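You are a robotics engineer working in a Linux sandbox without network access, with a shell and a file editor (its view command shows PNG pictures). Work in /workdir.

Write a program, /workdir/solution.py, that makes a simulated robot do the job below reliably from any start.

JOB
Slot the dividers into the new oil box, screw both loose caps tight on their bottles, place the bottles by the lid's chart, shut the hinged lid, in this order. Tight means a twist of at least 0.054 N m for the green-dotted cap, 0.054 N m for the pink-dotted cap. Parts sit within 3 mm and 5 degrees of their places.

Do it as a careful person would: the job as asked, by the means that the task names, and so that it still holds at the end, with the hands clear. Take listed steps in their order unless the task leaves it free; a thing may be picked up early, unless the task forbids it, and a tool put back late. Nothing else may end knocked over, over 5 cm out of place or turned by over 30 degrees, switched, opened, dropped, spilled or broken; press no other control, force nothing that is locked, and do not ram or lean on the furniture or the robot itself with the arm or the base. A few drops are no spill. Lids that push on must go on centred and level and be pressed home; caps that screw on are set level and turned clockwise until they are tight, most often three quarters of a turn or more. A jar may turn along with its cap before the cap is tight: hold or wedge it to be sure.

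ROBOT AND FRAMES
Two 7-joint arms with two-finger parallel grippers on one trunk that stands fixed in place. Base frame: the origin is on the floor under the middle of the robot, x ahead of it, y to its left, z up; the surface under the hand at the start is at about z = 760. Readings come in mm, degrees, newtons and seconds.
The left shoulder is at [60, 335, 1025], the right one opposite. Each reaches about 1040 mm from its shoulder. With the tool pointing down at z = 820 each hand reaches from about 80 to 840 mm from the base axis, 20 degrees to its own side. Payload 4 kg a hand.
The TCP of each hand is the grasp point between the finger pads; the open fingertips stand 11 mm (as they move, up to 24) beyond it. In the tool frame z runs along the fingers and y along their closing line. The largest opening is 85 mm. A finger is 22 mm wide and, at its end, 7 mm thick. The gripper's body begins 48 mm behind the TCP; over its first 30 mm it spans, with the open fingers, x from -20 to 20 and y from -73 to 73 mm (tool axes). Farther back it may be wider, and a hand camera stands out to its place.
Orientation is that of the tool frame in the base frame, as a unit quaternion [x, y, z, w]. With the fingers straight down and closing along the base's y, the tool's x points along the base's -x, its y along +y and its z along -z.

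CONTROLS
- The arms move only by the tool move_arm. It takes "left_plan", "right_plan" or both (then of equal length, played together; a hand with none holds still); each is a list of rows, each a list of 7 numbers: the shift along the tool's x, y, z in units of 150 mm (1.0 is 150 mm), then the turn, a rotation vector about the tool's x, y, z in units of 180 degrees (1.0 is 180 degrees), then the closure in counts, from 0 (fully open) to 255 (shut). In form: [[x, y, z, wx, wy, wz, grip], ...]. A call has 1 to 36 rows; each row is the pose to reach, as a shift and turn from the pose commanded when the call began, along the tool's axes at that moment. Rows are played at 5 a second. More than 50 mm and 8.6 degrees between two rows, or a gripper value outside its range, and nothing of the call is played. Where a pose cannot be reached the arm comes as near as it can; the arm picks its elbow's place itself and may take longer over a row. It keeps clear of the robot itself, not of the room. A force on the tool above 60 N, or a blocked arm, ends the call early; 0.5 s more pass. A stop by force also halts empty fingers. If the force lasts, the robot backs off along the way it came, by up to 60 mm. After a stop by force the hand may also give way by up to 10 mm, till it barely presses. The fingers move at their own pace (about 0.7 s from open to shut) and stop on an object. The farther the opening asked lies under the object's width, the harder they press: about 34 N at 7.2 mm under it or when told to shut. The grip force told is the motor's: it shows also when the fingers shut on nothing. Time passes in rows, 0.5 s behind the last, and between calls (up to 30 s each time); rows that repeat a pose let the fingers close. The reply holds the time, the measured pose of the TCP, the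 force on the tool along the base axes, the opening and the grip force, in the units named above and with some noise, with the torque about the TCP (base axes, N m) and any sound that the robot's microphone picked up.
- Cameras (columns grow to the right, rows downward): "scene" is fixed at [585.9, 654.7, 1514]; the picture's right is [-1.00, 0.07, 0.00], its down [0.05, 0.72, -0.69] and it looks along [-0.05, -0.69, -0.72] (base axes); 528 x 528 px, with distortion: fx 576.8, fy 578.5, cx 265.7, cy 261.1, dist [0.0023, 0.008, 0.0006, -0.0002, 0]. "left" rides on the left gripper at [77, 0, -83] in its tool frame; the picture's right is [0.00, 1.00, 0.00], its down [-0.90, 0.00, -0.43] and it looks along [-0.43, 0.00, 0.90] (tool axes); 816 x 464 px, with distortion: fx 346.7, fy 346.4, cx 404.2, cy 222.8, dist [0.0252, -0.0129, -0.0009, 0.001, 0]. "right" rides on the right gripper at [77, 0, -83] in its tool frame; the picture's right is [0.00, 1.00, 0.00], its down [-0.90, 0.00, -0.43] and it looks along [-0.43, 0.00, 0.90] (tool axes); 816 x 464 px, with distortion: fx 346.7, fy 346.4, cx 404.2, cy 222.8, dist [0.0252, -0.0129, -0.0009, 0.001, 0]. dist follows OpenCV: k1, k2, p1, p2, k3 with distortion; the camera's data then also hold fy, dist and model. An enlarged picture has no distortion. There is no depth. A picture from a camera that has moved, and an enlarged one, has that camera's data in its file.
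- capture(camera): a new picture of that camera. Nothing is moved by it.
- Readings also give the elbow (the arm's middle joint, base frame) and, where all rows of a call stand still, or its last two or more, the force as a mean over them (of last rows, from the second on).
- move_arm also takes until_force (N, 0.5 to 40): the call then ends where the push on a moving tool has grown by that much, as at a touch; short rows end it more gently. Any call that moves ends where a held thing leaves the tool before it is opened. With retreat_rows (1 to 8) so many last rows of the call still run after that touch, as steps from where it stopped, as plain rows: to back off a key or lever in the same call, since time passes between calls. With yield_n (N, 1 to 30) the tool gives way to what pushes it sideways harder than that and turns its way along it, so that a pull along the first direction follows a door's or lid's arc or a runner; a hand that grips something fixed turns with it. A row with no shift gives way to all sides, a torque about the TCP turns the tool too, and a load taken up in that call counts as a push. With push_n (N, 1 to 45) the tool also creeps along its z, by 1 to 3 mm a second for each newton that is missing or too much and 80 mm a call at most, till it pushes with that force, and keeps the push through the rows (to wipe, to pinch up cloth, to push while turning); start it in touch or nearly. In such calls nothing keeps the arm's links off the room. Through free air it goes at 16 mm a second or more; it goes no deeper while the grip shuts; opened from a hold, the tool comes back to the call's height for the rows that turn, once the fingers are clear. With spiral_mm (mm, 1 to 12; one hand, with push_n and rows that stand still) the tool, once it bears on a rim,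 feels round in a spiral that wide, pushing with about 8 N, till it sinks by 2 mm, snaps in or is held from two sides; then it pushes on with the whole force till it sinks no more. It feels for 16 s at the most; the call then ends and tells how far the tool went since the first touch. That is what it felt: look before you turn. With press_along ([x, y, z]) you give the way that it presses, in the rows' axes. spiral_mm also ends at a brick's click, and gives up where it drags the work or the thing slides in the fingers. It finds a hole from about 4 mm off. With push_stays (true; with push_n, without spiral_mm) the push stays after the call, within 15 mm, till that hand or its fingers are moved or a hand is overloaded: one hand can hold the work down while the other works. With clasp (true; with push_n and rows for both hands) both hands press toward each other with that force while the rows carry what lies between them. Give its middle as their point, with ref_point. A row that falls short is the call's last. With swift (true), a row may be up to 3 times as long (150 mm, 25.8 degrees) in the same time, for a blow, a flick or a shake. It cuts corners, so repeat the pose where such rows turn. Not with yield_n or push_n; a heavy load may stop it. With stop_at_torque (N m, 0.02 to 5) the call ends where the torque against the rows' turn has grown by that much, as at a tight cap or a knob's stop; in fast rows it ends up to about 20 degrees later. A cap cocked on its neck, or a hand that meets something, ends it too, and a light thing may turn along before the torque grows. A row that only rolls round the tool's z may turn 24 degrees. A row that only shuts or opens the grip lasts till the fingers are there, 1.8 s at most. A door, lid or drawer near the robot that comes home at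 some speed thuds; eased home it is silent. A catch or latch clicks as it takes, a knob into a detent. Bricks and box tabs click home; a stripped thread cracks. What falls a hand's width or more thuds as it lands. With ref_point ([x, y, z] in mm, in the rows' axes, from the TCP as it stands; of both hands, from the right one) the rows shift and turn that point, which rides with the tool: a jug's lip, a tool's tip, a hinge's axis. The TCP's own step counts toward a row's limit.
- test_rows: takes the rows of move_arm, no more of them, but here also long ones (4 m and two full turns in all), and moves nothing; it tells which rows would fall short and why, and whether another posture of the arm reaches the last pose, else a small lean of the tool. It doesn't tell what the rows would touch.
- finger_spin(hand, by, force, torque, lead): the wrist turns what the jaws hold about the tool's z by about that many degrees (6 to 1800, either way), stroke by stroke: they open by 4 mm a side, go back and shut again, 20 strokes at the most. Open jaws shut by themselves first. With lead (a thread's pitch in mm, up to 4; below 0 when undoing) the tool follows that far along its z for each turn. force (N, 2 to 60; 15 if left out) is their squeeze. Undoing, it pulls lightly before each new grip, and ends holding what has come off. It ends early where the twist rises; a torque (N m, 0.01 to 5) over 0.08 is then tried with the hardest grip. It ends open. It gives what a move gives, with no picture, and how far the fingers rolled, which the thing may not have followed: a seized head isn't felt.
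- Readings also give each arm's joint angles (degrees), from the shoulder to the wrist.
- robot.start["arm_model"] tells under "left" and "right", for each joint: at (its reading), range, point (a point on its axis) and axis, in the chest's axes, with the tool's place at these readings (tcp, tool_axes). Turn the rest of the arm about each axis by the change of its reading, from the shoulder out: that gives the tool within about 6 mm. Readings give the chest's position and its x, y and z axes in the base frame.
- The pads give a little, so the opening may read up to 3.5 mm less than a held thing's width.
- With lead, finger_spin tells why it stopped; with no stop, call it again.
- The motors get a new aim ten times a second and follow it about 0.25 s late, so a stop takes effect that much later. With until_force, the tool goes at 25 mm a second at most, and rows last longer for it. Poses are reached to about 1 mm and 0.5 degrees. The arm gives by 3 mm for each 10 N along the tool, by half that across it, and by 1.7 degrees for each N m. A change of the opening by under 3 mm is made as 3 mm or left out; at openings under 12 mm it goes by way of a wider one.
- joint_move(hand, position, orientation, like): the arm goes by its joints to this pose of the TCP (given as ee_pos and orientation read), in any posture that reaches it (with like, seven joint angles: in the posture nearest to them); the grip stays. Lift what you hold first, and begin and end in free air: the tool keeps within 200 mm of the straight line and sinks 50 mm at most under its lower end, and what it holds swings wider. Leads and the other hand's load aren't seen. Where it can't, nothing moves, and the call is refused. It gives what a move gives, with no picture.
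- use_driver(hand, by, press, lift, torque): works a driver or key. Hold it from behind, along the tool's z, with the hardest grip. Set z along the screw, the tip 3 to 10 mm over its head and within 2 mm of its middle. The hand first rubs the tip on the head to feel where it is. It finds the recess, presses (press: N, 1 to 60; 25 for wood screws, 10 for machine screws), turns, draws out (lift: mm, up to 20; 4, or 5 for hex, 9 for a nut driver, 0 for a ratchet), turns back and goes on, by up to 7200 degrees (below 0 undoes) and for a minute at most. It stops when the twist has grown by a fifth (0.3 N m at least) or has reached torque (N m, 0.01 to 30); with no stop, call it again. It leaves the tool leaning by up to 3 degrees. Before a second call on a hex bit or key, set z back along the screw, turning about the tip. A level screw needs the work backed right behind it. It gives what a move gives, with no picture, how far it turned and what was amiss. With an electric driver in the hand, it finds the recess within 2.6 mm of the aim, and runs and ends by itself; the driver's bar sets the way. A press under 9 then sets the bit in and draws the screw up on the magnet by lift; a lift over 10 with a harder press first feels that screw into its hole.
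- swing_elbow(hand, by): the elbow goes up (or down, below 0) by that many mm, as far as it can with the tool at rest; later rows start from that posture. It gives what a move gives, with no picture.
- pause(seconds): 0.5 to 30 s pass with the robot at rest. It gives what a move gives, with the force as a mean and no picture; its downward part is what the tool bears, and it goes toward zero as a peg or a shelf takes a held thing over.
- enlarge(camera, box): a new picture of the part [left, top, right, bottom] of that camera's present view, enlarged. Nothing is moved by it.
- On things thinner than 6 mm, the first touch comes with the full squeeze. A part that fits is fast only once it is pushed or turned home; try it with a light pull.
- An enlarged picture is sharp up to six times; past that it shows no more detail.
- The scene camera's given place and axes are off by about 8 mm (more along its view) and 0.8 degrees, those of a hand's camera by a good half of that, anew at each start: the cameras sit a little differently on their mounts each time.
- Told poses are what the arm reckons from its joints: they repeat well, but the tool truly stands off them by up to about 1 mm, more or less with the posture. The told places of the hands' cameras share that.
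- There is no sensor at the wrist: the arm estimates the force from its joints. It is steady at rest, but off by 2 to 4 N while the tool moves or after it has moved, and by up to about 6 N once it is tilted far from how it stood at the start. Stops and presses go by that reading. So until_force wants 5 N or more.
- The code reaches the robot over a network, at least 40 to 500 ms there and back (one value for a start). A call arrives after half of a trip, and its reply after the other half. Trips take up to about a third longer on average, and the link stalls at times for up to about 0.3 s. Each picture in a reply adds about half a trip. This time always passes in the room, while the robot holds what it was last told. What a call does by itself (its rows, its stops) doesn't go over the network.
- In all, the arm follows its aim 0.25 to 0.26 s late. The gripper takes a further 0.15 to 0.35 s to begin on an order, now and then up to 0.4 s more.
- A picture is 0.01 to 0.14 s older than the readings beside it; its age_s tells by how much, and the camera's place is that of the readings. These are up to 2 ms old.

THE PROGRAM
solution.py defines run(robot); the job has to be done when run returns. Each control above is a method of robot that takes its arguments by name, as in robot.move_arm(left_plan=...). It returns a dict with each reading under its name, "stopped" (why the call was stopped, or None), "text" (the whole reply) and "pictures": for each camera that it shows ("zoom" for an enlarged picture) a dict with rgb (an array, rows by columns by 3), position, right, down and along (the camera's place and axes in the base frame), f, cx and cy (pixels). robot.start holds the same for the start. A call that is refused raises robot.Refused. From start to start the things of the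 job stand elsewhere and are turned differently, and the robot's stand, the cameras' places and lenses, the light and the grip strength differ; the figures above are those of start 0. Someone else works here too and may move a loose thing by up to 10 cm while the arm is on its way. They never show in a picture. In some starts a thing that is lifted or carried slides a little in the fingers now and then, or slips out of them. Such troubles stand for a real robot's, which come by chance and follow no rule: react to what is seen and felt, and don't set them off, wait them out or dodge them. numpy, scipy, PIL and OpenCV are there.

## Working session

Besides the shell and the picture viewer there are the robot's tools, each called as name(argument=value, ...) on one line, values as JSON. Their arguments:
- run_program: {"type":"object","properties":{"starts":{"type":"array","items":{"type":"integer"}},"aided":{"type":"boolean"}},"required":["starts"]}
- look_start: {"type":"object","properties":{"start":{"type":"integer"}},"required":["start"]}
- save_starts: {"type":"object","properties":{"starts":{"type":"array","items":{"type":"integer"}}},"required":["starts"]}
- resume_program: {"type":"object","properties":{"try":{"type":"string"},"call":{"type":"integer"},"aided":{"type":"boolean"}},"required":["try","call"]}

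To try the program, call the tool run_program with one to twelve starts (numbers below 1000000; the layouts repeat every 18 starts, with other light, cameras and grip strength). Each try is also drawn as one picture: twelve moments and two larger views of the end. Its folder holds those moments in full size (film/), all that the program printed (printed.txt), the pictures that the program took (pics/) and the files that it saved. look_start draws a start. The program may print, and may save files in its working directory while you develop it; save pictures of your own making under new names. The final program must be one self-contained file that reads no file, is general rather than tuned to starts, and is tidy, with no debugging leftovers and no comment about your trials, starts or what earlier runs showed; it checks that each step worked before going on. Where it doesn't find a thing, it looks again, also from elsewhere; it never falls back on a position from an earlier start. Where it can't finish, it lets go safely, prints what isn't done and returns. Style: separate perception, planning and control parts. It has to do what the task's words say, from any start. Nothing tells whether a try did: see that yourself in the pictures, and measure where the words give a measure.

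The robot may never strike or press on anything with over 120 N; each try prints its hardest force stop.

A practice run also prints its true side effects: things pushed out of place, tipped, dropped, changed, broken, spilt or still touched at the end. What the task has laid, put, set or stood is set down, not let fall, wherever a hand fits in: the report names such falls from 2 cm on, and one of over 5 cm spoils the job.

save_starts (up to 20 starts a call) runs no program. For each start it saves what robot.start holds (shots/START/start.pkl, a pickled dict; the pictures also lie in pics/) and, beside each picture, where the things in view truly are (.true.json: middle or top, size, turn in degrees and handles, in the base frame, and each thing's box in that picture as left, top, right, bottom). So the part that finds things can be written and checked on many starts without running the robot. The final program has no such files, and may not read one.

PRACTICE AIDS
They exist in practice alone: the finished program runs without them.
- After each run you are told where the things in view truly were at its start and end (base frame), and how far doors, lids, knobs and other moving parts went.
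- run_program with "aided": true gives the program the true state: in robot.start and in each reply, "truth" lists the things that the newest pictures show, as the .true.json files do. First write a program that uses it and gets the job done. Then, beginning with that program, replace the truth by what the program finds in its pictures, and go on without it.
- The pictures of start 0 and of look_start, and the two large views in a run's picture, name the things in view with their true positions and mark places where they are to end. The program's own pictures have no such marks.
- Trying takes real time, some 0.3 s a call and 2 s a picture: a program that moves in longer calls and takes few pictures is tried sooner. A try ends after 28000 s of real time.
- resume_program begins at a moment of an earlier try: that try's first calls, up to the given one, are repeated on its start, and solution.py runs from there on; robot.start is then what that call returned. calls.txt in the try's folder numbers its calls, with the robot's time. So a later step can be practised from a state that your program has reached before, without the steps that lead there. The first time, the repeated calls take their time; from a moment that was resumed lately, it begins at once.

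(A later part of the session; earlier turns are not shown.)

```bash
cd /workdir; cat fn.sh sm.sh dev/exp_div.py; wc -l src/*; . ./fn.sh; f 038_start820 270,400 200
```

```text
f () 
{ 
    sed -n "$2p" runs/$1/printed.txt | sed -e 's/; the commanded pose.*//' -e 's/stopped in //' -e 's/the force on the tool changed by as much as was asked/TOUCH/' -e "s/{'until_force': \([0-9]*\).0}/u\1/" -e 's/ J \[[^]]*\]//' | cut -c1-${3:-170};
    echo
}
#!/bin/bash
for d in runs/$1*/; do echo "## $d $(tail -1 $d/printed.txt)"; grep -n "^## \|Setback\|^== [^l]\|== lay\|Not done\|Trace\|Error" $d/printed.txt | grep -v "on purpose" | sed -e '/## drop/!s/\[.*//' -e 's/== //' -e 's/ left//; s/ right//' -e 's/put_in_cell bottle/P/; s/insert div/D/; s/stand_up/up/; s/; the commanded.*//; s/bottle#/b/; s/\.0//g' | awk -F: '{n=$1; $1=""; if ($0~/Setback|Not done|Trace|Error|## /) printf "\n   !%s%s ->", n, substr($0,1,150); else printf "%s", $0} END{print ""}' | head -${2:-24}; done

DROP=dict(left=None,rng=None,n=0,most=2,stood=False)
_pick=Job.pick_up
def pick_up(self,arm,grasp,shape,*widths,**k):
    if DROP['rng'] is None: DROP['rng']=np.random.default_rng(int(abs(self.robot.start['right_ee_pos'][0]*10))+5)
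    DROP['left']=None
    DROP['next']=DROP['rng'].uniform(12,150) if DROP['rng'].random()<.4 and DROP['n']<DROP['most'] else None
    return _pick(self,arm,grasp,shape,*widths,**k)
Job.pick_up=pick_up
_grasp=Arm.grasp
def grasp(self,*a):
    _grasp(self,*a); DROP['left']=DROP.get('next'); DROP['path']=DROP.pop('next',None); DROP['arm']=self
Arm.grasp=grasp
_play=Arm.play
def play(self,poses,openings,**o):
    if self.load is None or DROP['left'] is None or DROP['arm'] is not self or o: return _play(self,poses,openings,**o)
    s=np.cumsum([norm((b-a)[:3]) for a,b in zip([self.pose,*poses],poses)])
    if s[-1]<DROP['left']: DROP['left']-=s[-1]; return _play(self,poses,openings)
    k=int(np.searchsorted(s,DROP['left'])); poses=list(poses[:k+3]); DROP['left']=None; DROP['n']+=1
    self.load=None; wd=self.width
    _play(self,poses,[0. if i<k else wd+9. for i in range(len(poses))]); self.robot.pause(seconds=1.); self.jaws(0.)
    b=JOB[0].world.box.centre
    print('## drop %.0f'%DROP['path'],[(t['name'][:1],(np.array(t['centre'])-[*b,769]).round().tolist(),t['tilt']) for t in self.robot.truth if 'divider' in t['name'] and abs(t['centre'][2]-785)>1.5 and abs(t['centre'][2]-790)>.6])
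    raise Setback('slipped (on purpose)')
Arm.play=play
_insert=Job.insert
def insert(self,divider):
    if not DROP['stood'] and DROP['rng'].random()<.3:
        DROP['stood']=True; DROP['left']=None; arm=self.right
        down=plan_to_square_up(self.world,divider,arm.load,arm.pose[3]); arm.travel(self.world,raised(down,25.),without=divider)
        arm.lower(raised(down,-6.),20.); arm.release(12.); arm.rise(40.); print('## stood'); raise Setback('stood (on purpose)')
    _insert(self,divider)
Job.insert=insert
def cap_bottles(self): raise KeyboardInterrupt
_work=Job.work_at
def work_at(self,step):
    if step==self.cap_bottles: raise Unfinished
    _work(self,step)
Job.work_at=work_at
   307 src/00_head.py
   809 src/20_perception.py
   561 src/30_planning.py
   212 src/40_control.py
   595 src/50_job.py
  2484 total
  l 205 move 2  [480.7, -15.0, 922.5] -90 60 0 F [-0.1, -3.1, 1.5] w 22.8 0 t 352.4 
  l 206 swin 0 {'hand': 'left', 'by': 110.56394228257545} [479.8, -15.6, 922.1] -90 60 0 F [-0.5, -2.3, 0.0] w 22.8 0 t 355.6 
  l 207 move 17  [500.3, 459.3, 1050.4] -0 0 0 F [-0.4, -1.5, -0.1] w 22.8 0 t 359.7 
  r 208 move 12  [440.6, -75.8, 836.7] -90 0 0 F [0.7, -1.8, 0.2] w 2.7 34 t 362.7 
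      HELD r long divider [0.2, 0.7, 25.7] tilt 0
      TRUE long divider [440.0, -76.0, 811.0] 90.0 0
  r 209 move 7 u6 [440.2, -75.0, 811.3] -90 0 0 F [0.4, -0.9, 2.0] w 2.7 33 t 364.9 ["row 7 (right hand): TOUCH
      HELD r long divider [-0.0, 0.3, 26.3] tilt 0
      TRUE long divider [440.0, -75.0, 785.0] 90.0 0
  r 210 move 1  [440.2, -74.9, 811.2] -90 0 0 F [0.6, -0.4, 1.4] w 14.8 0 t 366.0 
  r 211 move 1  [440.4, -75.2, 850.1] -90 -0 -0 F [0.2, -2.3, -0.1] w 14.8 0 t 367.6 
## stood
Setback: stood (on purpose)
== let_go left
== let_go right
  r 212 move 2  [439.9, -75.3, 920.7] -90 -0 0 F [0.8, -0.9, 0.0] w 14.8 0 t 368.6 
  r 213 move 15  [500.1, -461.0, 1048.8] -0 -0 0 F [1.1, -1.0, -0.3] w 14.8 0 t 372.3 
  r 214 move 14  [540.1, -34.1, 997.5] 90 1 -0 F [0.9, -0.2, 1.4] w 14.8 0 t 375.7 
  shot 47 look_at_box
=> fit_box box[539.8, -20.2]@-0.03 0.0s
=> locate_box box[539.8, -20.2]@-0.03 0.0s
  r 217 move 6  [489.7, -245.2, 1034.7] 90 9 -4 F [0.3, 0.1, 0.1] w 0.0 31 t 378.9 
  shot 48 survey_dividers
  shot 49 survey_dividers
  r 222 move 5  [636.2, -264.8, 1031.2] 90 14 10 F [2.5, 0.3, 1.8] w 0.0 31 t 383.3 
  shot 50 survey_dividers
  shot 51 survey_dividers
=> fit_divider div113[510.4, -215.4, 785.0]@90.0 r0 0.2s
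=> fit_divider div113[460.6, -215.4, 785.0]@90.0 r0 0.2s
=> fit_divider None 0.2s
=> fit_divider None 0.2s
=> fit_divider div113[442.0, -79.4, 785.0]@88.7 r0 0.4s
=> find_dividers [div113[510.4, -215.4, 785.0]@90.0 r0 div113[460.6, -215.4, 785.0]@90.0 r0 div113[442.0, -79.4, 785.0]@88.7 r0] 2.7s
  r 227 move 21  [502.4, -95.4, 1031.6] -67 21 3 F [-1.1, -2.1, -0.7] w 0.0 31 t 394.0 
  r 228 move 4  [483.6, -70.2, 1022.7] -90 22 3 F [-1.8, -1.0, -0.8] w 0.0 31 t 395.4 
  shot 52 survey_dividers
  shot 53 survey_dividers
=> fit_divider div113[510.4, -215.4, 785.0]@90.0 r0 0.4s
=> fit_divider div113[460.3, -215.4, 785.0]@90.0 r0 0.4s
=> fit_divider div122[443.8, -75.0, 785.0]@86.9 r0 0.6s
=> fit_divider None 0.4s
=> fit_divider None 0.4s
=> find_dividers [div113[510.4, -215.4, 785.0]@90.0 r0 div113[460.3, -215.4, 785.0]@90.0 r0 div122[443.8, -75.0, 785.0]@86.9 r0] 3.4s
== lay_flat div122[443.8, -75.0, 785.0]@86.9 r180
  r 233 move 19  [449.6, -94.3, 1023.0] 56 4 0 F [2.5, -0.4, -0.4] w 42.6 0 t 410.2 
  r 234 move 8  [442.8, -99.9, 860.1] 87 -0 0 F [2.0, -1.0, 0.3] w 42.6 0 t 412.4 
  shot 54 pinch
Setback: the divider is not where it was
== let_go left
== let_go right
  r 237 move 2  [443.0, -98.6, 930.4] 87 -0 0 F [-0.6, -0.2, 0.4] w 42.6 0 t 415.3 
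  r 238 move 14  [500.4, -461.8, 1048.4] -0 -0 0 F [0.8, -0.5, -1.0] w 42.6 0 t 418.7 
  r 239 move 14  [537.0, -34.3, 997.1] 90 1 -0 F [-0.2, -0.4, 0.4] w 42.6 0 t 422.1 
  shot 55 look_at_box
=> fit_box box[540.0, -20.5]@-0.03 0.0s
=> locate_box box[540.0, -20.5]@-0.03 0.0s
  r 242 move 6  [491.1, -246.2, 1034.8] 90 10 -4 F [2.6, -1.1, 0.5] w 0.0 30 t 425.2 
  shot 56 survey_dividers
  shot 57 survey_dividers
  r 247 move 5  [636.4, -264.4, 1031.2] 90 14 10 F [0.7, -0.2, 0.8] w 0.0 31 t 429.4 
  shot 58 survey_dividers
  shot 59 survey_dividers
=> fit_divider div113[510.3, -215.7, 785.0]@90.0 r0 0.2s
=> fit_divider div113[460.5, -215.4, 785.0]@90.0 r0 0.2s
=> fit_divider None 0.2s
=> fit_divider None 0.2s
=> fit_divider div113[442.0, -79.6, 785.0]@88.6 r0 0.4s
=> find_dividers [div113[510.3, -215.7, 785.0]@90.0 r0 div113[460.5, -215.4, 785.0]@90.0 r0 div113[442.0, -79.6, 785.0]@88.6 r0] 2.8s
  r 252 move 21  [502.2, -94.8, 1031.0] -67 22 3 F [-1.2, -1.6, -1.6] w 0.0 31 t 439.6 
  r 253 move 4  [483.9, -71.3, 1022.0] -90 22 2 F [0.1, -0.1, 0.4] w 0.0 30 t 441.0 
  shot 60 survey_dividers
  shot 61 survey_dividers
=> fit_divider div113[510.5, -215.5, 785.0]@90.0 r0 0.4s
=> fit_divider div113[460.5, -215.6, 785.0]@90.0 r0 0.4s
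=> fit_divider div113[443.8, -79.5, 785.0]@86.5 r0 0.6s
=> fit_divider None 0.4s
=> fit_divider None 0.4s
=> find_dividers [div113[510.5, -215.5, 785.0]@90.0 r0 div113[460.5, -215.6, 785.0]@90.0 r0 div113[443.8, -79.5, 785.0]@86.5 r0] 3.5s
== lay_flat div113[443.8, -79.5, 785.0]@86.5 r180
  r 258 swin 0 {'hand': 'right', 'by': 26.274638961326673} [483.8, -71.1, 1022.7] -90 22 2 F [-0.1, -0.7, -0.5] w 0.0 30 t 453.5 
  r 259 move 20  [447.3, -98.0, 1022.3] 64 3 0 F [0.3, 0.1, -0.7] w 42.9 0 t 458.1 
  r 260 move 7  [442.5, -102.3, 859.8] 87 -0 -0 F [-0.1, -1.9, 0.3] w 42.9 0 t 460.1 
  shot 62 pinch
Setback: the divider is not where it was
== let_go left
== let_go right
  r 263 move 2  [442.7, -102.4, 930.3] 86 -0 -0 F [0.5, -1.1, -0.1] w 42.6 0 t 462.3 
  r 264 move 14  [500.3, -459.6, 1049.0] 0 -0 0 F [1.5, -0.9, 1.7] w 42.6 0 t 466.4 
  r 265 move 14  [541.3, -36.2, 997.1] 90 1 0 F [1.0, -1.1, 0.7] w 42.6 0 t 470.6 
  shot 63 look_at_box
=> fit_box box[540.0, -20.1]@-0.03 0.0s
=> locate_box box[540.0, -20.1]@-0.03 0.0s
  r 268 move 6  [489.7, -244.9, 1034.9] 90 9 -4 F [1.7, 0.6, 0.0] w 0.0 28 t 473.8 
  shot 64 survey_dividers
  shot 65 survey_dividers
  r 273 move 5  [635.9, -265.2, 1030.8] 90 14 9 F [2.1, 0.3, 1.4] w 0.0 28 t 478.0 
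  shot 66 survey_dividers
  shot 67 survey_dividers
=> fit_divider div113[510.2, -215.6, 785.0]@90.0 r0 0.2s
=> fit_divider div113[460.5, -215.6, 785.0]@90.0 r0 0.2s
=> fit_divider None 0.2s
=> fit_divider None 0.2s
=> fit_divider div113[444.1, -79.8, 785.0]@86.4 r0 0.4s
=> find_dividers [div113[510.2, -215.6, 785.0]@90.0 r0 div113[460.5, -215.6, 785.0]@90.0 r0 div113[444.1, -79.8, 785.0]@86.4 r0] 2.6s
  r 278 move 21  [502.8, -95.0, 1031.0] -68 21 4 F [-0.8, -1.9, -1.8] w 0.0 28 t 488.0 
  r 279 move 4  [484.0, -70.3, 1022.9] -90 23 2 F [0.2, -2.6, 0.0] w 0.0 29 t 489.4 
  shot 68 survey_dividers
  shot 69 survey_dividers
=> fit_divider div113[510.5, -215.3, 785.0]@90.0 r0 0.4s
=> fit_divider div113[460.5, -215.3, 785.0]@90.0 r0 0.4s
=> fit_divider div122[443.5, -75.1, 785.0]@87.1 r0 0.6s
=> fit_divider None 0.4s
=> fit_divider None 0.4s
=> find_dividers [div113[510.5, -215.3, 785.0]@90.0 r0 div113[460.5, -215.3, 785.0]@90.0 r0 div122[443.5, -75.1, 785.0]@87.1 r0] 3.7s
== lay_flat div122[443.5, -75.1, 785.0]@87.1 r180
  r 284 swin 0 {'hand': 'right', 'by': 25.100548022302974} [484.0, -70.6, 1023.3] -90 22 2 F [0.3, -1.4, -0.6] w 0.0 28 t 501.8 
  r 285 move 19  [449.7, -93.8, 1023.1] 56 4 0 F [1.4, -0.2, 1.4] w 41.4 0 t 506.2 
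  r 286 move 8  [442.0, -99.0, 860.4] 87 -0 0 F [0.3, -1.9, 0.4] w 42.2 0 t 508.4 
  shot 70 pinch
Setback: the divider is not where it was
== let_go left
== let_go right
  r 289 move 2  [442.4, -99.6, 930.4] 87 0 -0 F [1.1, -1.6, -0.9] w 42.2 0 t 510.8 
  r 290 move 15  [499.7, -460.1, 1049.8] -0 0 0 F [0.0, 0.7, -0.1] w 42.2 0 t 514.3 
  r 291 move 14  [538.3, -34.8, 997.7] 90 1 0 F [1.8, -0.2, 1.1] w 42.2 0 t 517.7 
  shot 71 look_at_box
=> fit_box box[539.7, -20.2]@-0.04 0.0s
=> locate_box box[539.7, -20.2]@-0.04 0.0s
  r 294 move 6  [489.9, -244.7, 1033.9] 90 9 -4 F [1.6, 1.1, 1.4] w 0.0 31 t 521.5 
  shot 72 survey_dividers
  shot 73 survey_dividers
```

```bash
cd /workdir; grep -n "^def \|^class " src/20_perception* | head -100; sed -n '/^def find_dividers/,/^def end_offset/p' src/20_perception* | head -220
```

```text
6:class Camera:
18:class View:
56:def zoom_box(sample, hand_pose, target, half):
66:class Mosaic:
80:class Sheet:
110:def mean_over(image, window):
118:def ramp(value, low, high):
122:def warmth(colours):
126:def whiteness(colours):
130:def greyness(colours):
135:def saturation(colours):
139:def paleness(colours):
144:def amber(colours):
150:def tint(colour):
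156:def likeness(colours, colour):
160:def is_dot(colour):
165:def woodiness(colours):
180:class Edges:
193:def straight_edge(start, end, outward, step):
198:def round_edge(middle, first, second, radius, angles):
203:def across_sight(edges, eye):
209:def best_match(views, shapes, outline, features, reach, step, share=75):
232:def trace(view, edges, feature, reach):
253:def settle(misses, guess, slack, scale):
263:def spot_box(view):
281:def commonest_grey(view):
288:def grey_of_mat(view, box):
295:def rim_edges(inner):
306:def fit_box(views, box, rough=False, calibrate=False):
335:def locate_box(view, guess):
344:def find_mat(views, box):
358:def read_chart(view, box):
376:def divider_outline(divider, eye):
390:def fit_divider(views, guesses, reach, swing=4.0):
400:def with_notches_read(views, divider):
414:class WoodMap:
446:def fit_plate(maps, near):
465:def refit(views, rough):
475:def upright_strips(views, world, sheet):
485:def find_dividers(views, world):
505:def doubt_strays(dividers, before):
512:def wood_at(view, divider):
518:def edge_offset(view, start, end, outward, reach):
526:def end_offset(view, end, along):
538:def can_stand(world, point):
547:def survey_sheet(box, step):
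551:def peaks(scores, least, span):
558:def item_scores(colours, sheet, kind):
574:def sightings_of_items(view, world):
589:def top_outline(item, _):
595:def lying_outline(item, eye):
612:def lying_item(kind, cap_middle, yaw):
616:def fit_item(views, item, reach, swing=9.0):
631:def disc_colour(view, middle, axis):
637:def label_colour(views, bottle):
648:def read_standing(views, kind, base):
663:def strips_around(views, point, span, feature):
673:def read_lying(views, point, chart):
690:def read_ends(view, cap):
700:def bottle_pattern():
715:def fit_leaning(views, eye, seen, colour):
744:def find_stray_bottle(views, world, colour):
762:def is_cap_of(item, bottle):
767:def find_items(views, sightings, chart):
791:def all_counted(items, spare):
797:def name_items(items, chart, camera):
def find_dividers(views, world):
    """The dividers outside the box: first those that stand, then fallen ones in the wood that is left over."""
    sheet, dividers = Sheet(world.box.centre - 380.0, world.box.centre + 380.0, 1.0), []
    in_holders = [Divider(middle, azimuth(frame[:, 0]), LONG) for middle, frame, _ in world.holders]
    for rough in upright_strips(views, world, sheet) + in_holders:
        if all(norm(divider.middle[:2] - rough.middle[:2]) > 15.0 for divider in dividers):
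            dividers += filter(None, [refit(views, rough)])
    points, maps = sheet.at(MAT_Z + 8.0), [WoodMap(view, world) for view in views]
    while len(dividers) < 4 - world.seated:
        for wood_map, divider in product(maps, dividers):
            wood_map.account_for(*divider.block)
        left_over = np.mean([wood_map.at(points) for wood_map in maps], axis=0)
        left_over = cv2.GaussianBlur(np.maximum(left_over, 0.0), (0, 0), 9.0)
        rough = fit_plate(maps, points.reshape(-1, 3)[left_over.argmax()])
        if rough is None:
            break
        dividers.append(refit(views, rough) or rough)
    return dividers


def doubt_strays(dividers, before):
    """A divider that has not stood in that place all along is taken to be upside down."""
    for divider in dividers:
        if not divider.roll and all(other.roll or norm(other.middle - divider.middle) > 8.0 for other in before):
            divider.roll = 180.0


def wood_at(view, divider):
    """Whether the picture shows wood all along where the divider is thought to be."""
    line = divider.middle + np.linspace(-0.9, 0.9, 20)[:, None] * divider.half[0] * divider.axes[:, 0]
    return bool(np.nanmean(view.camera.wood(view.colours(line))) > 0.75)


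def edge_offset(view, start, end, outward, reach):
    """The shift that takes a straight edge of wood to where it shows; none if it does not show."""
    _, fall, normals = trace(view, straight_edge(start, end, outward, 0.3), woodiness, reach)
    if np.median(fall) > 0.4:
        return outward * np.median(normals @ (view.position - start) / (normals @ outward))
    return np.zeros(3)


def end_offset(view, end, along):
```

```bash
cd /workdir; cat src/00_head*
```

```text
"""Fill the oil box: slot the dividers, cap two bottles, place all nine by the chart, shut the lid.

The file has five parts: the shapes of the things, perception, planning, control and the job.
Lengths are in mm, angles in degrees, all in the robot's base frame unless said otherwise.
"""
from collections import Counter
from contextlib import suppress
from dataclasses import dataclass, field, replace
from functools import partial
from itertools import cycle, islice, product

import cv2
import numpy as np
from scipy.ndimage import gaussian_filter1d, maximum_filter
from scipy.optimize import differential_evolution, least_squares, linear_sum_assignment
from scipy.spatial.transform import Rotation


# ======================================================================================
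# Geometry and the shapes of the things
# ======================================================================================

UP = np.array([0.0, 0.0, 1.0])

TABLE_Z = 760.0
MAT_Z = TABLE_Z + 9.0
FLOOR_Z = MAT_Z + 5.0                   # the floor inside the box
RIM_Z = MAT_Z + 44.3
MAT_HALF = np.array([129.0, 277.0])     # front to back, side to side
BOX_HALF = np.array([66.0, 61.5])
WALL = 8.0
CELL_PITCH = np.array([39.6, 36.6])
HINGE_X = 66.5
LID_LENGTH, LID_DEPTH, LID_OPEN = 132.0, 46.0, 108.0
LID_TOP = 41.0                          # height of the shut lid over the rim, as a light press feels it
CHART_DEPTH, CHART_ROWS, CHART_PITCH, CHART_DOT = 41.0, (37.5, 68.0, 98.5), 33.0, 10.5

LONG, SHORT = 122.0, 113.0              # long dividers have their notches up and go in first
DIVIDER_HEIGHT, DIVIDER_THICKNESS = 32.0, 3.0
HOLDER_HALF = np.array([40.0, 8.0, 10.0])

BODY_RADIUS, NECK_RADIUS, DROPPER_RADIUS = 12.5, 7.0, 6.4
CAP_RADIUS, DOT_RADIUS, MOUTH_RADIUS = 10.5, 8.3, 7.7
HEIGHT = {"bottle": 60.0, "open": 55.0, "cap": 17.0}
CAP_REST = 46.0                         # height of a cap's rim on the neck before it is turned

PAD_HALF, TIP = 11.0, 24.0              # half a pad's width; how far it reaches beyond the TCP
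CAMERA_AT = np.array([77.0, 0.0, -83.0])
CAMERA_ALONG = np.array([-0.43, 0.0, 0.903])


class Setback(Exception):
    """An action went wrong in a way that a fresh look and another try may mend."""


class OutOfReach(Setback):
    """The arm fell short of a pose."""


class Unfinished(Exception):
    """A step of the job cannot be completed."""


def wrap(angle):
    return (angle + 180.0) % 360.0 - 180.0


def heading(angle):
    return np.array([np.cos(np.radians(angle)), np.sin(np.radians(angle)), 0.0])


def azimuth(vector):
    return float(np.degrees(np.arctan2(vector[1], vector[0])))


def norm(vector):
    return np.linalg.norm(vector, axis=-1)


def unit(vector):
    return vector / norm(vector)[..., None]


def lattice(low, high, step):
    ticks = [np.linspace(a, b, int(np.ceil(abs(b - a) / step)) + 1) for a, b in zip(low, high)]
    return np.array(list(product(*ticks)))


def rotation(vector):
    return Rotation.from_rotvec(vector, degrees=True).as_matrix()


def rotation_vector(matrix):
    return Rotation.from_matrix(matrix).as_rotvec(degrees=True)


def pose(point, side, lean=0.0, tilt=0.0):
    """A hand pose: the TCP, the compass angle of the camera's side of the hand, the lean of the
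    fingertips toward that side, and their tilt along the closing line."""
    return np.array([*point, side, lean, tilt], float)


def axes(hand_pose):
    """The tool's axes, as columns, in that pose."""
    side, lean, tilt = hand_pose[3:]
    return Rotation.from_euler("ZYX", [side, -lean, tilt + 180.0], degrees=True).as_matrix()


def backed(hand_pose, distance):
    return shifted(hand_pose, -distance * axes(hand_pose)[:, 2])


def shifted(hand_pose, shift):
    return hand_pose + np.r_[shift, 0.0, 0.0, 0.0]


def raised(hand_pose, height):
    return shifted(hand_pose, height * UP)


def in_tool(hand_pose, points):
    return (points - hand_pose[:3]) @ axes(hand_pose)


def from_tool(hand_pose, points):
    return hand_pose[:3] + points @ axes(hand_pose).T


def fingertip(opening):
    """How far beyond the TCP the pads reach at that opening."""
    return float(np.interp(opening, [25.0, 45.0, 65.0, 85.0], [TIP, 21.7, 17.5, 11.0]))


def finger_shape(opening):
    """Points that outline one finger and its links, in the tool frame."""
    tip, jaw, knuckle = fingertip(opening), opening / 2, 66.0 + 11.0 * opening / 85.0
    strips = [((jaw, tip), (jaw, tip - 37.0), PAD_HALF), ((jaw + 7.0, tip), (jaw + 7.0, tip - 37.0), PAD_HALF),
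              ((jaw + 13.5, tip - 6.0), (jaw + 13.5, tip - 32.0), 7.0),
              ((jaw + 13.5, tip - 32.0), (jaw + 32.0, tip - 45.0), 16.0),
              ((jaw + 32.0, tip - 45.0), (knuckle, -52.0), 23.0)]
    return np.array([[x, *(np.array(a) + u * (np.array(b) - a))] for a, b, half in strips
                     for x in np.linspace(-half, half, 5) for u in np.linspace(0.0, 1.0, 7)])


def hand_shape(opening):
    """Points that outline the hand in the tool frame."""
    finger = finger_shape(opening)
    knuckle = finger[-1, 1]
    blocks = [((-24, -knuckle, -100), (24, knuckle, -50)),              # linkage
              ((62, -26, -128), (106, 26, -85)),                        # camera
              ((-60, -26, -126), (-20, 26, -76)),                       # block across from it
              ((-48, -64, -190), (82, 64, -138)),                       # vision module
              ((-48, -48, -330), (48, 48, -100))]                       # wrist
    return np.vstack([finger, finger * [1, -1, 1]] + [lattice(*block, 24.0) for block in blocks])


@dataclass(eq=False)
class Box:
    centre: np.ndarray                  # x, y
    yaw: float

    @property
    def axes(self):
        return rotation(self.yaw * UP)

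    def place(self, points):
        return np.r_[self.centre, 0.0] + points @ self.axes.T

    def point(self, x, y, z):
        return self.place(np.array([x, y, z]))

    def local(self, point):
        return (point - np.r_[self.centre, 0.0]) @ self.axes

    def holds(self, point):
        return bool(np.all(np.abs(self.local(point)[:2]) < BOX_HALF))

    def behind(self, point):
        """Whether the point lies under the open lid."""
        x, y, _ = self.local(point)
        return bool(0.0 < x - BOX_HALF[0] + WALL < 100.0 and abs(y) < BOX_HALF[1])

    def cell(self, number):
        """The middle of a cell's floor; they are numbered row by row from the front right."""
        return self.point(*(CELL_PITCH * [number // 3 - 1, number % 3 - 1]), FLOOR_Z)

    def lid_axes(self, angle):
        """From the hinge to the lid's front edge, across, and out through its top."""
        return self.axes @ rotation([0.0, angle, 0.0]) * [-1.0, 1.0, 1.0]

    def lid_point(self, angle, along, across, out):
        return self.point(HINGE_X, 0.0, RIM_Z) + self.lid_axes(angle) @ [along, across, out]

    def blocks(self, angle):
        """The box and its lid, each as middle, axes (the third toward its bottom) and half size."""
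        body = self.point(0.0, 0.0, (MAT_Z + RIM_Z) / 2), self.axes * [1, 1, -1], np.r_[BOX_HALF, (RIM_Z - MAT_Z) / 2]
        middle = self.lid_point(angle, LID_LENGTH / 2, 0.0, LID_DEPTH / 2)
        return [body, (middle, self.lid_axes(angle), np.r_[BOX_HALF, LID_DEPTH / 2])]

    def slots(self):
        """The four dividers as they are to stand, in their order; each points to the front or right."""
        x, y = CELL_PITCH / 2
        z = FLOOR_Z + DIVIDER_HEIGHT / 2
        return ([Divider(self.point(0.0, s * y, z), self.yaw + 180.0, LONG) for s in (1, -1)]
                + [Divider(self.point(s * x, 0.0, z), self.yaw - 90.0, SHORT) for s in (1, -1)])


@dataclass(eq=False)
class Mat:
    centre: np.ndarray
    half: np.ndarray
    yaw: float

    def margin(self, points):
        """How far inside the mat's outline the points lie."""
        local = (points - np.r_[self.centre, 0.0]) @ rotation(self.yaw * UP)
        return np.min(self.half - np.abs(local[..., :2]), axis=-1)


@dataclass(eq=False)
class Divider:
    middle: np.ndarray
    yaw: float
    length: float
    roll: float = 0.0                   # about its length; a quarter turn when it lies flat
    pitch: float = 0.0

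    @property
    def axes(self):
        """Along it, through it, and toward the edge that belongs on top."""
        return Rotation.from_euler("ZYX", [self.yaw, self.pitch, self.roll], degrees=True).as_matrix()

    @property
    def half(self):
        return np.array([self.length, DIVIDER_THICKNESS, DIVIDER_HEIGHT]) / 2

    @property
    def top(self):
        return self.middle + self.half[2] * self.axes[:, 2]

    @property
    def block(self):
        return self.middle, self.axes, self.half

    @property
    def holder(self):
        """The block of the holder that it stands in."""
        return np.r_[self.middle[:2], MAT_Z], self.axes, HOLDER_HALF


@dataclass(eq=False)
class Item:
    kind: str                           # a key of HEIGHT: capped bottle, open bottle or loose cap
    base: np.ndarray
    axis: np.ndarray                    # from its base to its top
    colour: np.ndarray = None
    number: int = None                  # of its dot on the chart, and so of its cell

    @property
    def top(self):
        return self.base + HEIGHT[self.kind] * self.axis

    @property
    def middle(self):
        return (self.base + self.top) / 2

    @property
    def radius(self):
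        return CAP_RADIUS if self.kind == "cap" else BODY_RADIUS

    @property
    def tilt(self):
        return float(np.degrees(np.arccos(self.axis[2])))

    @property
    def upright(self):
        return self.tilt < 1.0

    @property
    def overturned(self):
        return self.tilt > 179.0

    @property
    def lying(self):
        return self.axis[2] == 0.0

    @property
    def leaning(self):
        return not (self.upright or self.overturned or self.lying)


@dataclass(eq=False)
class World:
    box: Box = None
    mat: Mat = None
    lid: float = LID_OPEN
    seated: int = 0                     # how many of the box's slots are filled
    dividers: list = field(default_factory=list)
    holders: list = field(default_factory=list)
    items: list = field(default_factory=list)
    failed: list = field(default_factory=list)      # grasps that were tried in vain
    doubted: list = field(default_factory=list)     # places where a close look found nothing standing

    @property
    def bottles(self):
        return [item for item in self.items if item.kind != "cap"]
```

```bash
cd /workdir; sed -n '376,484p' src/20_perception*; grep -n "^def " src/30_planning*
```

```text
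def divider_outline(divider, eye):
    """The edges of a divider against the mat; of a standing one, its holder may hide the middle."""
    frame, half, edges = divider.axes, divider.half, []
    local = (eye - divider.middle) @ frame
    for axis, *signs in product(range(3), (-1.0, 1.0), (-1.0, 1.0)):
        corner, along = np.insert(signs, axis, 0.0), np.eye(3)[axis] * (half[axis] - 0.8)
        if np.sum(corner * local > half) == 1:
            edges.append(straight_edge(*(divider.middle + frame @ (corner * half + s * along) for s in (-1.0, 1.0)),
                                       frame @ corner, (3.0, 1.0 if divider.roll else 0.3, 2.0)[axis]))
    edges = sum(edges[1:], edges[0])
    beside_holder = np.abs((edges.points - divider.middle) @ frame[:, 0]) > HOLDER_HALF[0] + 5.0
    return edges if divider.roll else edges.only(beside_holder)


def fit_divider(views, guesses, reach, swing=4.0):
    """The divider that fits the pictures best near one of the guesses, or None."""
    for step in (1.0, 0.3):
        turns = np.arange(-swing, swing + 0.1, 2.0 * step)
        shapes = [replace(guess, yaw=guess.yaw + turn) for guess in guesses for turn in turns]
        divider, shift, contrast = best_match(views, shapes, divider_outline, [views[0].camera.wood], reach, step, 55)
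        guesses, reach, swing = [replace(divider, middle=divider.middle + shift)], 1.5, 1.2
    return guesses[0] if contrast > 0.3 else None


def with_notches_read(views, divider):
    """The lying divider, rolled the way that its notches tell."""
    pitch = CELL_PITCH[int(divider.length == SHORT)]
    lines = np.array([[[end * pitch / 2 + slack, 0.0, depth] for depth in range(4, 14)]
                      for end in (-1, 1) for slack in range(-3, 4)])

    def darkest(side):
        points = divider.middle + lines * [1, 1, side] @ divider.axes.T
        return np.nansum([view.colours(points)[..., 0].mean(axis=1).reshape(2, -1).min(axis=1) for view in views])

    notches_on_top = darkest(1.0) < darkest(-1.0)
    return divider if notches_on_top == (divider.length == LONG) else replace(divider, roll=-divider.roll)


class WoodMap:
    """What one view shows on the mat's plane: 1 for wood not yet accounted for, -1 for no wood."""

    def __init__(self, view, world):
        self.eye, self.low = view.position, world.box.centre - 380.0
        points = Sheet(self.low, self.low + 760.0, 1.0).at(MAT_Z)
        wood = np.nan_to_num(2.0 * view.camera.wood(view.colours(points)) - 1.0)
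        self.weights = np.where(world.mat.margin(points) > 3.0, wood, np.minimum(wood, 0.0)).astype(np.float32)
        for block in world.box.blocks(world.lid) + world.holders:
            self.account_for(*block)

    def pixels(self, points):
        rays = points - self.eye
        on_mat = self.eye[:2] + rays[..., :2] * (MAT_Z - self.eye[2]) / rays[..., 2:]
        return (on_mat - self.low)[..., ::-1].astype(np.float32)

    def account_for(self, middle, frame, half):
        corners = middle + lattice(-half - 1.5, half + 1.5, 200.0) @ frame.T
        cv2.fillConvexPoly(self.weights, cv2.convexHull(self.pixels(corners).round().astype(np.int32)), 0.0)

    def at(self, points):
        return cv2.remap(self.weights, self.pixels(points), None, cv2.INTER_LINEAR)

    def cover(self, middles, frames, halves):
        """For each of many plates, the weights summed over its silhouette, in square mm."""
        face = lattice((-0.97, 0.0, -0.9), (0.97, 0.0, 0.9), 0.13)
        sight = np.einsum("ni,nij->nj", middles - self.eye, frames) / (middles - self.eye)[:, 2:]
        areas = 4.0 * halves.prod(axis=1) * np.abs(sight / halves).sum(axis=1)
        points = middles[:, None] + np.einsum("nij,nkj->nki", frames, face * halves[:, None])
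        return areas * self.at(points).mean(axis=1)


def fit_plate(maps, near):
    """The divider, in whatever attitude, that best covers the wood left over near that point; or None."""
    def plates(numbers):
        x, y, z, yaw, length, roll, pitch = numbers
        return (np.c_[x, y, z], Rotation.from_euler("ZYX", np.c_[yaw, pitch, roll], degrees=True).as_matrix(),
                np.c_[length, np.full((len(x), 2), [DIVIDER_THICKNESS, DIVIDER_HEIGHT])] / 2)

    def cost(numbers):
        middles, frames, halves = plates(numbers)
        sunk = MAT_Z - middles[:, 2] + np.sum(np.abs(frames[:, 2]) * halves, axis=1)
        covered = np.mean([wood_map.cover(middles, frames, halves) for wood_map in maps], axis=0)
        return 200.0 * np.maximum(sunk, 0.0) - 20.0 * np.minimum(sunk, 0.0) - covered

    bounds = [*(near[:2, None] + [-50.0, 50.0]), (MAT_Z, MAT_Z + 30.0),
              (0.0, 180.0), (SHORT, LONG), (-100.0, 100.0), (-12.0, 12.0)]
    best = differential_evolution(cost, bounds, maxiter=120, **GLOBAL_SEARCH)
    return Divider(best.x[:3], *best.x[3:]) if best.fun < -300.0 else None


def refit(views, rough):
    """A roughly known divider, fitted as standing or as lying flat, whichever it nearly does; or None."""
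    if 15.0 < abs(rough.roll) < 55.0:
        return None
    roll, height = (0.0, DIVIDER_HEIGHT) if abs(rough.roll) < 45.0 else (90.0, DIVIDER_THICKNESS)
    middle = np.r_[rough.middle[:2], MAT_Z + height / 2]
    exact = fit_divider(views, [Divider(middle, rough.yaw, length, roll) for length in (LONG, SHORT)], 9.0)
    return with_notches_read(views, exact) if roll and exact else exact


def upright_strips(views, world, sheet):
    """Where wood seems to rise straight up from the mat, as rough dividers."""
    layers = np.array([view.camera.wood(view.colours(sheet.at(MAT_Z + h))) for view in views for h in (8.0, 26.0)])
    wood = (np.nan_to_num(layers, nan=1.0).min(axis=0) > 0.7) & np.isfinite(layers).any(axis=0)
    wood &= world.mat.margin(sheet.at(MAT_Z)) > 3.0
    wood = cv2.morphologyEx(wood.astype(np.uint8), cv2.MORPH_CLOSE, sheet.ring(0.0, 3.0))
    return [Divider(middle, yaw, length) for middle, length, width, yaw in sheet.patches(wood)
            if SHORT - 15.0 < length < LONG + 15.0 and width < 21.0]


15:def best_of(plans, complaint):
22:def first(options, complaint):
28:def item_shape(item):
35:def divider_shape(divider):
39:def top_edge(shape):
44:def between(start, goal, shift=15.0, turn=8.0):
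52:def tray(middle, frame, half):
97:def facing(hand, point):
101:def unwound(hand, hand_pose):
107:def wrist_and_elbow(hand, hand_pose):
116:def in_reach(hand, hand_pose, roll=ROLL_RANGE, bend=12.0):
127:def drawn_into_reach(hand, hand_pose):
134:def route(hand, obstacles, shape, start, goal, margin):
146:def viewpoint(target, side, lean, distance, tilt=0.0):
152:def reachable_viewpoint(hand, world, target, side, lean, distance):
164:def end_views(hand, world, cap):
177:def calibration_views(hand, world):
186:def survey_view(hand, eye, target, side):
200:def pad_reach(lean):
205:def jaw_clearance(world, item):
209:def pad_line(item):
214:def grasp_from_above(item, side, lean, shallow=0.0):
219:def grasp_astride(item, way, slant, line, spare):
230:def grasp_by_ends(item, turn, lean, aside):
237:def moved_with(grasp, before, after):
243:def delivery(grasp, point, target, side, lean):
252:def rate(hand, obstacles, shape, hand_pose, rise=60.0, roll=ROLL_RANGE):
261:def best_side(hand, obstacles, item, clearance, lean, shallow=0.0):
272:def plan_transfer(hand, world, item, target):
284:def plan_upright_grasp(hand, world, item):
294:def grasp_divider(divider, side, lean):
299:def leans_for_slot(world, slot):
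307:def best_lean(world, slot, most=90.0):
313:def plan_divider(world, divider, slot):
325:def holding_level(load, top, yaw):
333:def plan_to_square_up(world, divider, load, side):
345:def next_divider(world, slot):
355:def pinch_at(divider, along, flip):
363:def plan_pinch(world, divider, reach):
374:def lies_clear(world, divider):
382:def plan_to_lay_flat(world, divider):
397:def plan_handover(world, divider, pinch):
407:def plans_to_hold(world, item, grasp):
426:def free_spots(world, item, room=24.0):
438:def room_to_turn(world, bottle, place):
446:def has_room(hand, obstacles, width, hand_pose, gap=0.5):
451:def turns_to_upright(hand, obstacles, item, spots):
466:def laid_at(item, spot, yaw):
470:def plans_to_right(hand, world, item):
481:def can_be_righted(world, item, moved):
487:def grasps_of_fallen(item):
498:def plan_to_move_fallen(hand, world, item):
516:def plans_to_set_aside(world, item, spots):
524:def plans_to_make_room(world, item):
539:def lid_path(box, side, offset):
```

```bash
cd /workdir; sed -n '1,96p;250,260p;292,406p' src/30_planning*
```

```text
# ======================================================================================
# Planning
# ======================================================================================

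SHOULDER = {"left": np.array([60.0, 335.0, 1025.0]), "right": np.array([60.0, -335.0, 1025.0])}
UPPER_ARM, FOREARM, WRIST_TO_TCP = 421.0, 314.4, 309.5
WRIST_RANGE = (265.0, 712.0)            # distance from the shoulder at which the arm is at ease
ROLL_RANGE = 160.0                      # either way from the direction in which the arm points
JAW_CLEARANCE = 12.0                    # the jaws come down this much wider than the thing
PINCH_OPENING = DIVIDER_HEIGHT + 10.0
HANDS_MEET = np.array([500.0, -20.0, MAT_Z])    # where both arms work together with most ease


def best_of(plans, complaint):
    """Of pairs of a merit and a plan, the best plan."""
    if not plans:
        raise Setback(complaint)
    return max(plans, key=lambda plan: plan[0])[1]


def first(options, complaint):
    for option in options:
        return option
    raise Setback(complaint)


def item_shape(item):
    """Points on a bottle or cap."""
    across = np.linalg.svd(item.axis[None])[2][1:]
    ring = np.array([heading(a)[:2] for a in range(0, 360, 45)]) @ across * item.radius
    return np.vstack([item.base + h * item.axis + ring for h in np.linspace(0.0, HEIGHT[item.kind], 4)])


def divider_shape(divider):
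    return divider.middle + lattice(-divider.half * [1, 0, 1], divider.half * [1, 0, 1], 12.0) @ divider.axes.T


def top_edge(shape):
    """Of a divider's shape, the two ends of the edge that belongs on top."""
    return shape.reshape(-1, 4, 3)[[0, -1], -1]


def between(start, goal, shift=15.0, turn=8.0):
    """Poses on the straight way from one pose to the other, the first left out."""
    change = goal - start
    swing = np.hypot(abs(change[3]) + abs(change[5]), change[4])
    count = int(max(1, np.ceil(norm(change[:3]) / shift), np.ceil(swing / turn)))
    return [start + change * k / count for k in range(1, count + 1)]


def tray(middle, frame, half):
    """The five boards of the box or of its lid, each as middle, axes and half size."""
    boards = []
    for axis, end in ((0, 1), (0, -1), (1, 1), (1, -1), (2, 1)):
        size = half.copy()
        size[axis] = WALL / 2 if axis < 2 else (FLOOR_Z - MAT_Z) / 2
        boards.append((middle + end * (half[axis] - size[axis]) * frame[:, axis], frame, size))
    return boards


class Obstacles:
    """What stands on the table, as blocks and cylinders, but for the thing that is handled."""

    def __init__(self, world, without=None):
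        box, self.mat, self.failed = world.box, world.mat, world.failed
        self.blocks = [board for block in box.blocks(world.lid) for board in tray(*block)] + world.holders
        self.blocks += [(divider.middle, divider.axes, divider.half + [0.0, 1.2, 0.0])
                        for divider in world.dividers + box.slots()[:world.seated] if divider is not without]
        self.cylinders = []
        for item in world.items:
            if item is not without:
                self.cylinders.append((item.base, item.axis, CAP_RADIUS, HEIGHT[item.kind]))
                if item.kind != "cap":
                    self.cylinders.append((item.base, item.axis, BODY_RADIUS, 37.0))

    def distance(self, points):
        """How far each point is from the nearest thing (the table and the mat aside)."""
        gaps = [np.abs((points - middle) @ frame) - half for middle, frame, half in self.blocks]
        for base, axis, radius, length in self.cylinders:
            along = (points - base) @ axis
            out = norm(points - base - along[:, None] * axis)
            gaps.append(np.c_[out - radius, np.abs(along - length / 2) - length / 2, np.full(len(out), -1e3)])
        gaps = np.array(gaps)
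        return (norm(np.maximum(gaps, 0.0)) + np.minimum(gaps.max(axis=2), 0.0)).min(axis=0)

    def clearance(self, shape, hand_poses, enough=30.0):
        """The least gap that a shape, riding with the tool, leaves at these poses."""
        points = np.vstack([from_tool(p, shape) for p in hand_poses])
        ground = np.where(self.mat.margin(points) > -2.0, MAT_Z, TABLE_Z)
        if np.any(points[:, 2] < ground - 0.5):
            return -10.0
        points = points[points[:, 2] < RIM_Z + LID_LENGTH + enough]
        return min(enough, self.distance(points).min()) if len(points) else enough




def rate(hand, obstacles, shape, hand_pose, rise=60.0, roll=ROLL_RANGE):
    """The gap that the hand keeps on its way down to that pose, less where it has failed; None out of reach."""
    if not (in_reach(hand, hand_pose, roll) and in_reach(hand, raised(hand_pose, rise), roll)):
        return None
    failures = sum(norm(failed[:3] - hand_pose[:3]) < 8.0 and abs(wrap(2 * (failed[3] - hand_pose[3]))) < 40.0
                   for failed in obstacles.failed)
    return obstacles.clearance(shape, [raised(hand_pose, h) for h in np.linspace(0.0, rise, 4)], 12.0) - 5.0 * failures




def grasp_divider(divider, side, lean):
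    point = divider.top + (pad_reach(lean) - 13.0 - abs(lean) / 10.0) * UP
    return pose(point - 18.0 * np.sin(np.radians(lean)) * heading(side), side, lean)


def leans_for_slot(world, slot):
    """The leans at which the right hand can bring a divider into the slot, each with its merit."""
    obstacles, shape = Obstacles(world), hand_shape(12.0)
    gaps = {lean: rate("right", obstacles, shape, unwound("right", grasp_divider(slot, slot.yaw, lean)), roll=166.0)
            for lean in (0.0, 10.0, -10.0, 20.0, -20.0, 28.0, -28.0)}
    return {lean: gap - abs(lean) / 4.0 for lean, gap in gaps.items() if gap is not None and gap > -1.0}


def best_lean(world, slot, most=90.0):
    """Of those leans, the best one that is no more than that."""
    leans = leans_for_slot(world, slot)
    return best_of([(merit, lean) for lean, merit in leans.items() if lean <= most], "the slot is out of reach")


def plan_divider(world, divider, slot):
    """A grasp of a standing divider that will do for the slot too, the camera at its outer end."""
    obstacles, shape, plans = Obstacles(world, divider), hand_shape(24.0), []
    for (lean, merit), flip in product(leans_for_slot(world, slot).items(), (0.0, 180.0)):
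        up = unwound("right", grasp_divider(divider, divider.yaw + flip, lean))
        down = unwound("right", grasp_divider(slot, slot.yaw, lean))
        gap = rate("right", obstacles, shape, up)
        if gap is not None and gap > -1.0:
            plans.append((min(merit, gap - abs(lean) / 4.0) - abs(up[3] - down[3]) / 90.0, up))
    return best_of(plans, "no free grasp of the divider")


def holding_level(load, top, yaw):
    """The pose in which the right hand holds a divider level, the middle of its top edge at that point."""
    ends = top_edge(load)
    edge = ends[1] - ends[0]
    attitude = pose(top, yaw, np.degrees(np.arctan(edge[2] / edge[0])))
    return unwound("right", shifted(attitude, -axes(attitude) @ ends.mean(axis=0)))


def plan_to_square_up(world, divider, load, side):
    """The pose that stands the divider, as the right hand holds it, on a bare part of the mat."""
    obstacles, shape, plans = Obstacles(world, divider), np.vstack([hand_shape(DIVIDER_THICKNESS), load]), []
    places = (-10.0, -100.0, 0.0), (-10.0, -120.0, 0.0), (-100.0, -55.0, 90.0)
    for (x, y, turn), flip in product(places, (0.0, 180.0)):
        down = holding_level(load, world.box.point(x, y, MAT_Z + DIVIDER_HEIGHT), world.box.yaw + turn + flip)
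        gap = rate("right", obstacles, shape, down, roll=166.0)
        if gap is not None and gap > 3.0:
            plans.append((gap - abs(down[3] - side) / 45.0, down))
    return best_of(plans, "no free place for the divider")


def next_divider(world, slot):
    """The divider to take next: one that leans or lies on the box, else one that fits, the handiest first."""
    def rank(divider):
        in_the_way = divider.roll % 90.0 != 0.0 or world.box.holds(divider.middle)
        return in_the_way, divider.length == slot.length, not divider.roll, lies_clear(world, divider)

    return best_of([(rank(d), d) for d in world.dividers if d.roll or d.length == slot.length],
                   "no divider for the next slot is in sight")


def pinch_at(divider, along, flip):
    """The jaws astride a fallen divider: their tips on the mat or, on a steep one, higher than a holder."""
    rise = abs(divider.top[2] - divider.middle[2])
    tips = MAT_Z if rise < 11.0 else max(divider.middle[2] + rise - 10.0, MAT_Z + HOLDER_HALF[2] + 5.0)
    point = np.r_[divider.middle[:2], tips + TIP] + along * heading(divider.yaw)
    return unwound("right", pose(point, divider.yaw + flip))


def plan_pinch(world, divider, reach):
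    """The pinch with the most room, up to that far from the divider's middle."""
    obstacles, shape, plans = Obstacles(world, divider), hand_shape(PINCH_OPENING), []
    for along, flip in product(np.linspace(-reach, reach, 21), (0.0, 180.0)):
        pinch = pinch_at(divider, along, flip)
        gap = rate("right", obstacles, shape, pinch)
        if gap is not None:
            plans.append((min(gap, 6.0) - abs(along) / 30.0 - abs(pinch[3] - facing("right", pinch)) / 180.0, pinch))
    return best_of(plans, "the divider is out of reach")


def lies_clear(world, divider):
    """Whether a divider lies flat on the bare mat, with room for the jaws at its middle."""
    obstacles, shape = Obstacles(world, divider), hand_shape(PINCH_OPENING)
    return bool(abs(divider.roll) == 90.0 and obstacles.distance(divider_shape(divider)).min() > 2.0
                and any((rate("right", obstacles, shape, pinch_at(divider, 0.0, flip)) or 0.0) > 2.0
                        for flip in (0.0, 180.0)))


def plan_to_lay_flat(world, divider):
    """A pinch of a divider that lies on or near something, and the pose that lays it on the bare mat."""
    obstacles, plans = Obstacles(world, divider), []
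    pinch, shape = plan_pinch(world, divider, divider.length / 2), hand_shape(PINCH_OPENING)
    along = in_tool(pinch, divider.middle)[0]
    for spot, side in product(lattice((-130.0, -200.0, MAT_Z), (40.0, -60.0, MAT_Z), 6.0), (0.0, 90.0, 180.0, -90.0)):
        laid = Divider(world.box.place(spot) + divider.half[1] * UP, world.box.yaw + side, divider.length, 90.0)
        room = min(obstacles.distance(divider_shape(laid)).min(), world.mat.margin(divider_shape(laid)).min() + 3.0)
        if room > 5.0:
            down = pinch_at(laid, -along, 0.0)
            room = min(room, *(rate("right", obstacles, shape, p) or 0.0 for p in (down, pinch_at(laid, 0.0, 0.0))))
            plans.append((room - norm(down[:3] - pinch[:3]) / 300.0 - abs(down[3] - pinch[3]) / 180.0, down))
    return pinch, best_of(plans, "no free place for the divider")


def plan_handover(world, divider, pinch):
    """Where the right hand offers a pinched divider, slanting up to the left; the left hand's pose
    at that end; and the roll with which it then brings the right edge to the top."""
    middle = world.box.point(-60.0, -95.0, MAT_Z + 95.0)
    offer = delivery(pinch, divider.middle, middle, -90.0, -30.0)
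    way = np.sign((axes(offer) @ axes(pinch).T @ divider.axes[:, 2])[0])
    end = middle - (divider.length / 2 - 20.0 + TIP) * axes(offer)[:, 0]
    return offer, pose(end, 90.0 * (way - 1.0), 0.0, -60.0 * way), 90.0 * way
```

```bash
cd /workdir; cat dev/data.py; cat dev/P.py | head -50; ls runs/038_start820/pics | head -80 | tail -30
```

```text
import pickle,cv2,numpy as np,glob,os
def shots(r):
    s=pickle.load(open(f'/workdir/runs/{r}/shots.pkl','rb'))
    for x in s:
        x['pic']=dict(x['pic']); x['pic']['rgb']=cv2.imdecode(x['pic']['rgb'],1)
    return s
def runs(*pre): return [p.split('/')[-2] for p in sorted(glob.glob('/workdir/runs/*/shots.pkl')) if not pre or p.split('/')[-2][:3] in pre]
def sheet(ims,cols,w,out='/workdir/tmp/a.png'):
    h=int(w*ims[0].shape[0]/ims[0].shape[1]); ims=[cv2.resize(np.ascontiguousarray(i).astype(np.uint8),(w,h),interpolation=cv2.INTER_AREA) for i in ims]
    while len(ims)%cols: ims.append(np.zeros_like(ims[0]))
    cv2.imwrite(out,np.vstack([np.hstack(ims[k:k+cols]) for k in range(0,len(ims),cols)])[:,:,::-1])
import sys; sys.path.insert(0,'/workdir/dev')
from data import *
import time,warnings
for f in ('00_head','20_perception','30_planning'): exec(compile(open(f'/workdir/src/{f}.py').read(),f,'exec'))
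np.set_printoptions(precision=2,suppress=True,linewidth=200)
def V(cam,x): return View(cam[x['hand']],x['pic'],x['pose'],x['width'])
def tbox(x):
    t=[t for t in x['truth'] if t['name']=='hinged lid']
    return Box(np.array(t[0]['pivot'][:2])-[66.5,0],0.) if t else None
def W(x):
    c=Camera(); c.mount,c.grey=x['mount'].copy(),x['grey'].copy(); return View(c,x['pic'],x['pose'],x['width'])
def world_of(x): return World(Box(*x['box']),Mat(**x['mat']))
def mosaics(s,i,n=2): return [Mosaic([W(s[i+3*k+1]),W(s[i+3*k+2]),W(s[i+3*k])]) for k in range(n)]
101_right.json
101_right.png
104_zoom.json
104_zoom.png
106_right.json
106_right.png
111_zoom.json
111_zoom.png
113_right.json
113_right.png
118_right.json
118_right.png
133_right.json
133_right.png
136_zoom.json
136_zoom.png
139_right.json
139_right.png
142_zoom.json
142_zoom.png
144_right.json
144_right.png
149_zoom.json
149_zoom.png
151_right.json
151_right.png
156_right.json
156_right.png
169_right.json
169_right.png
```

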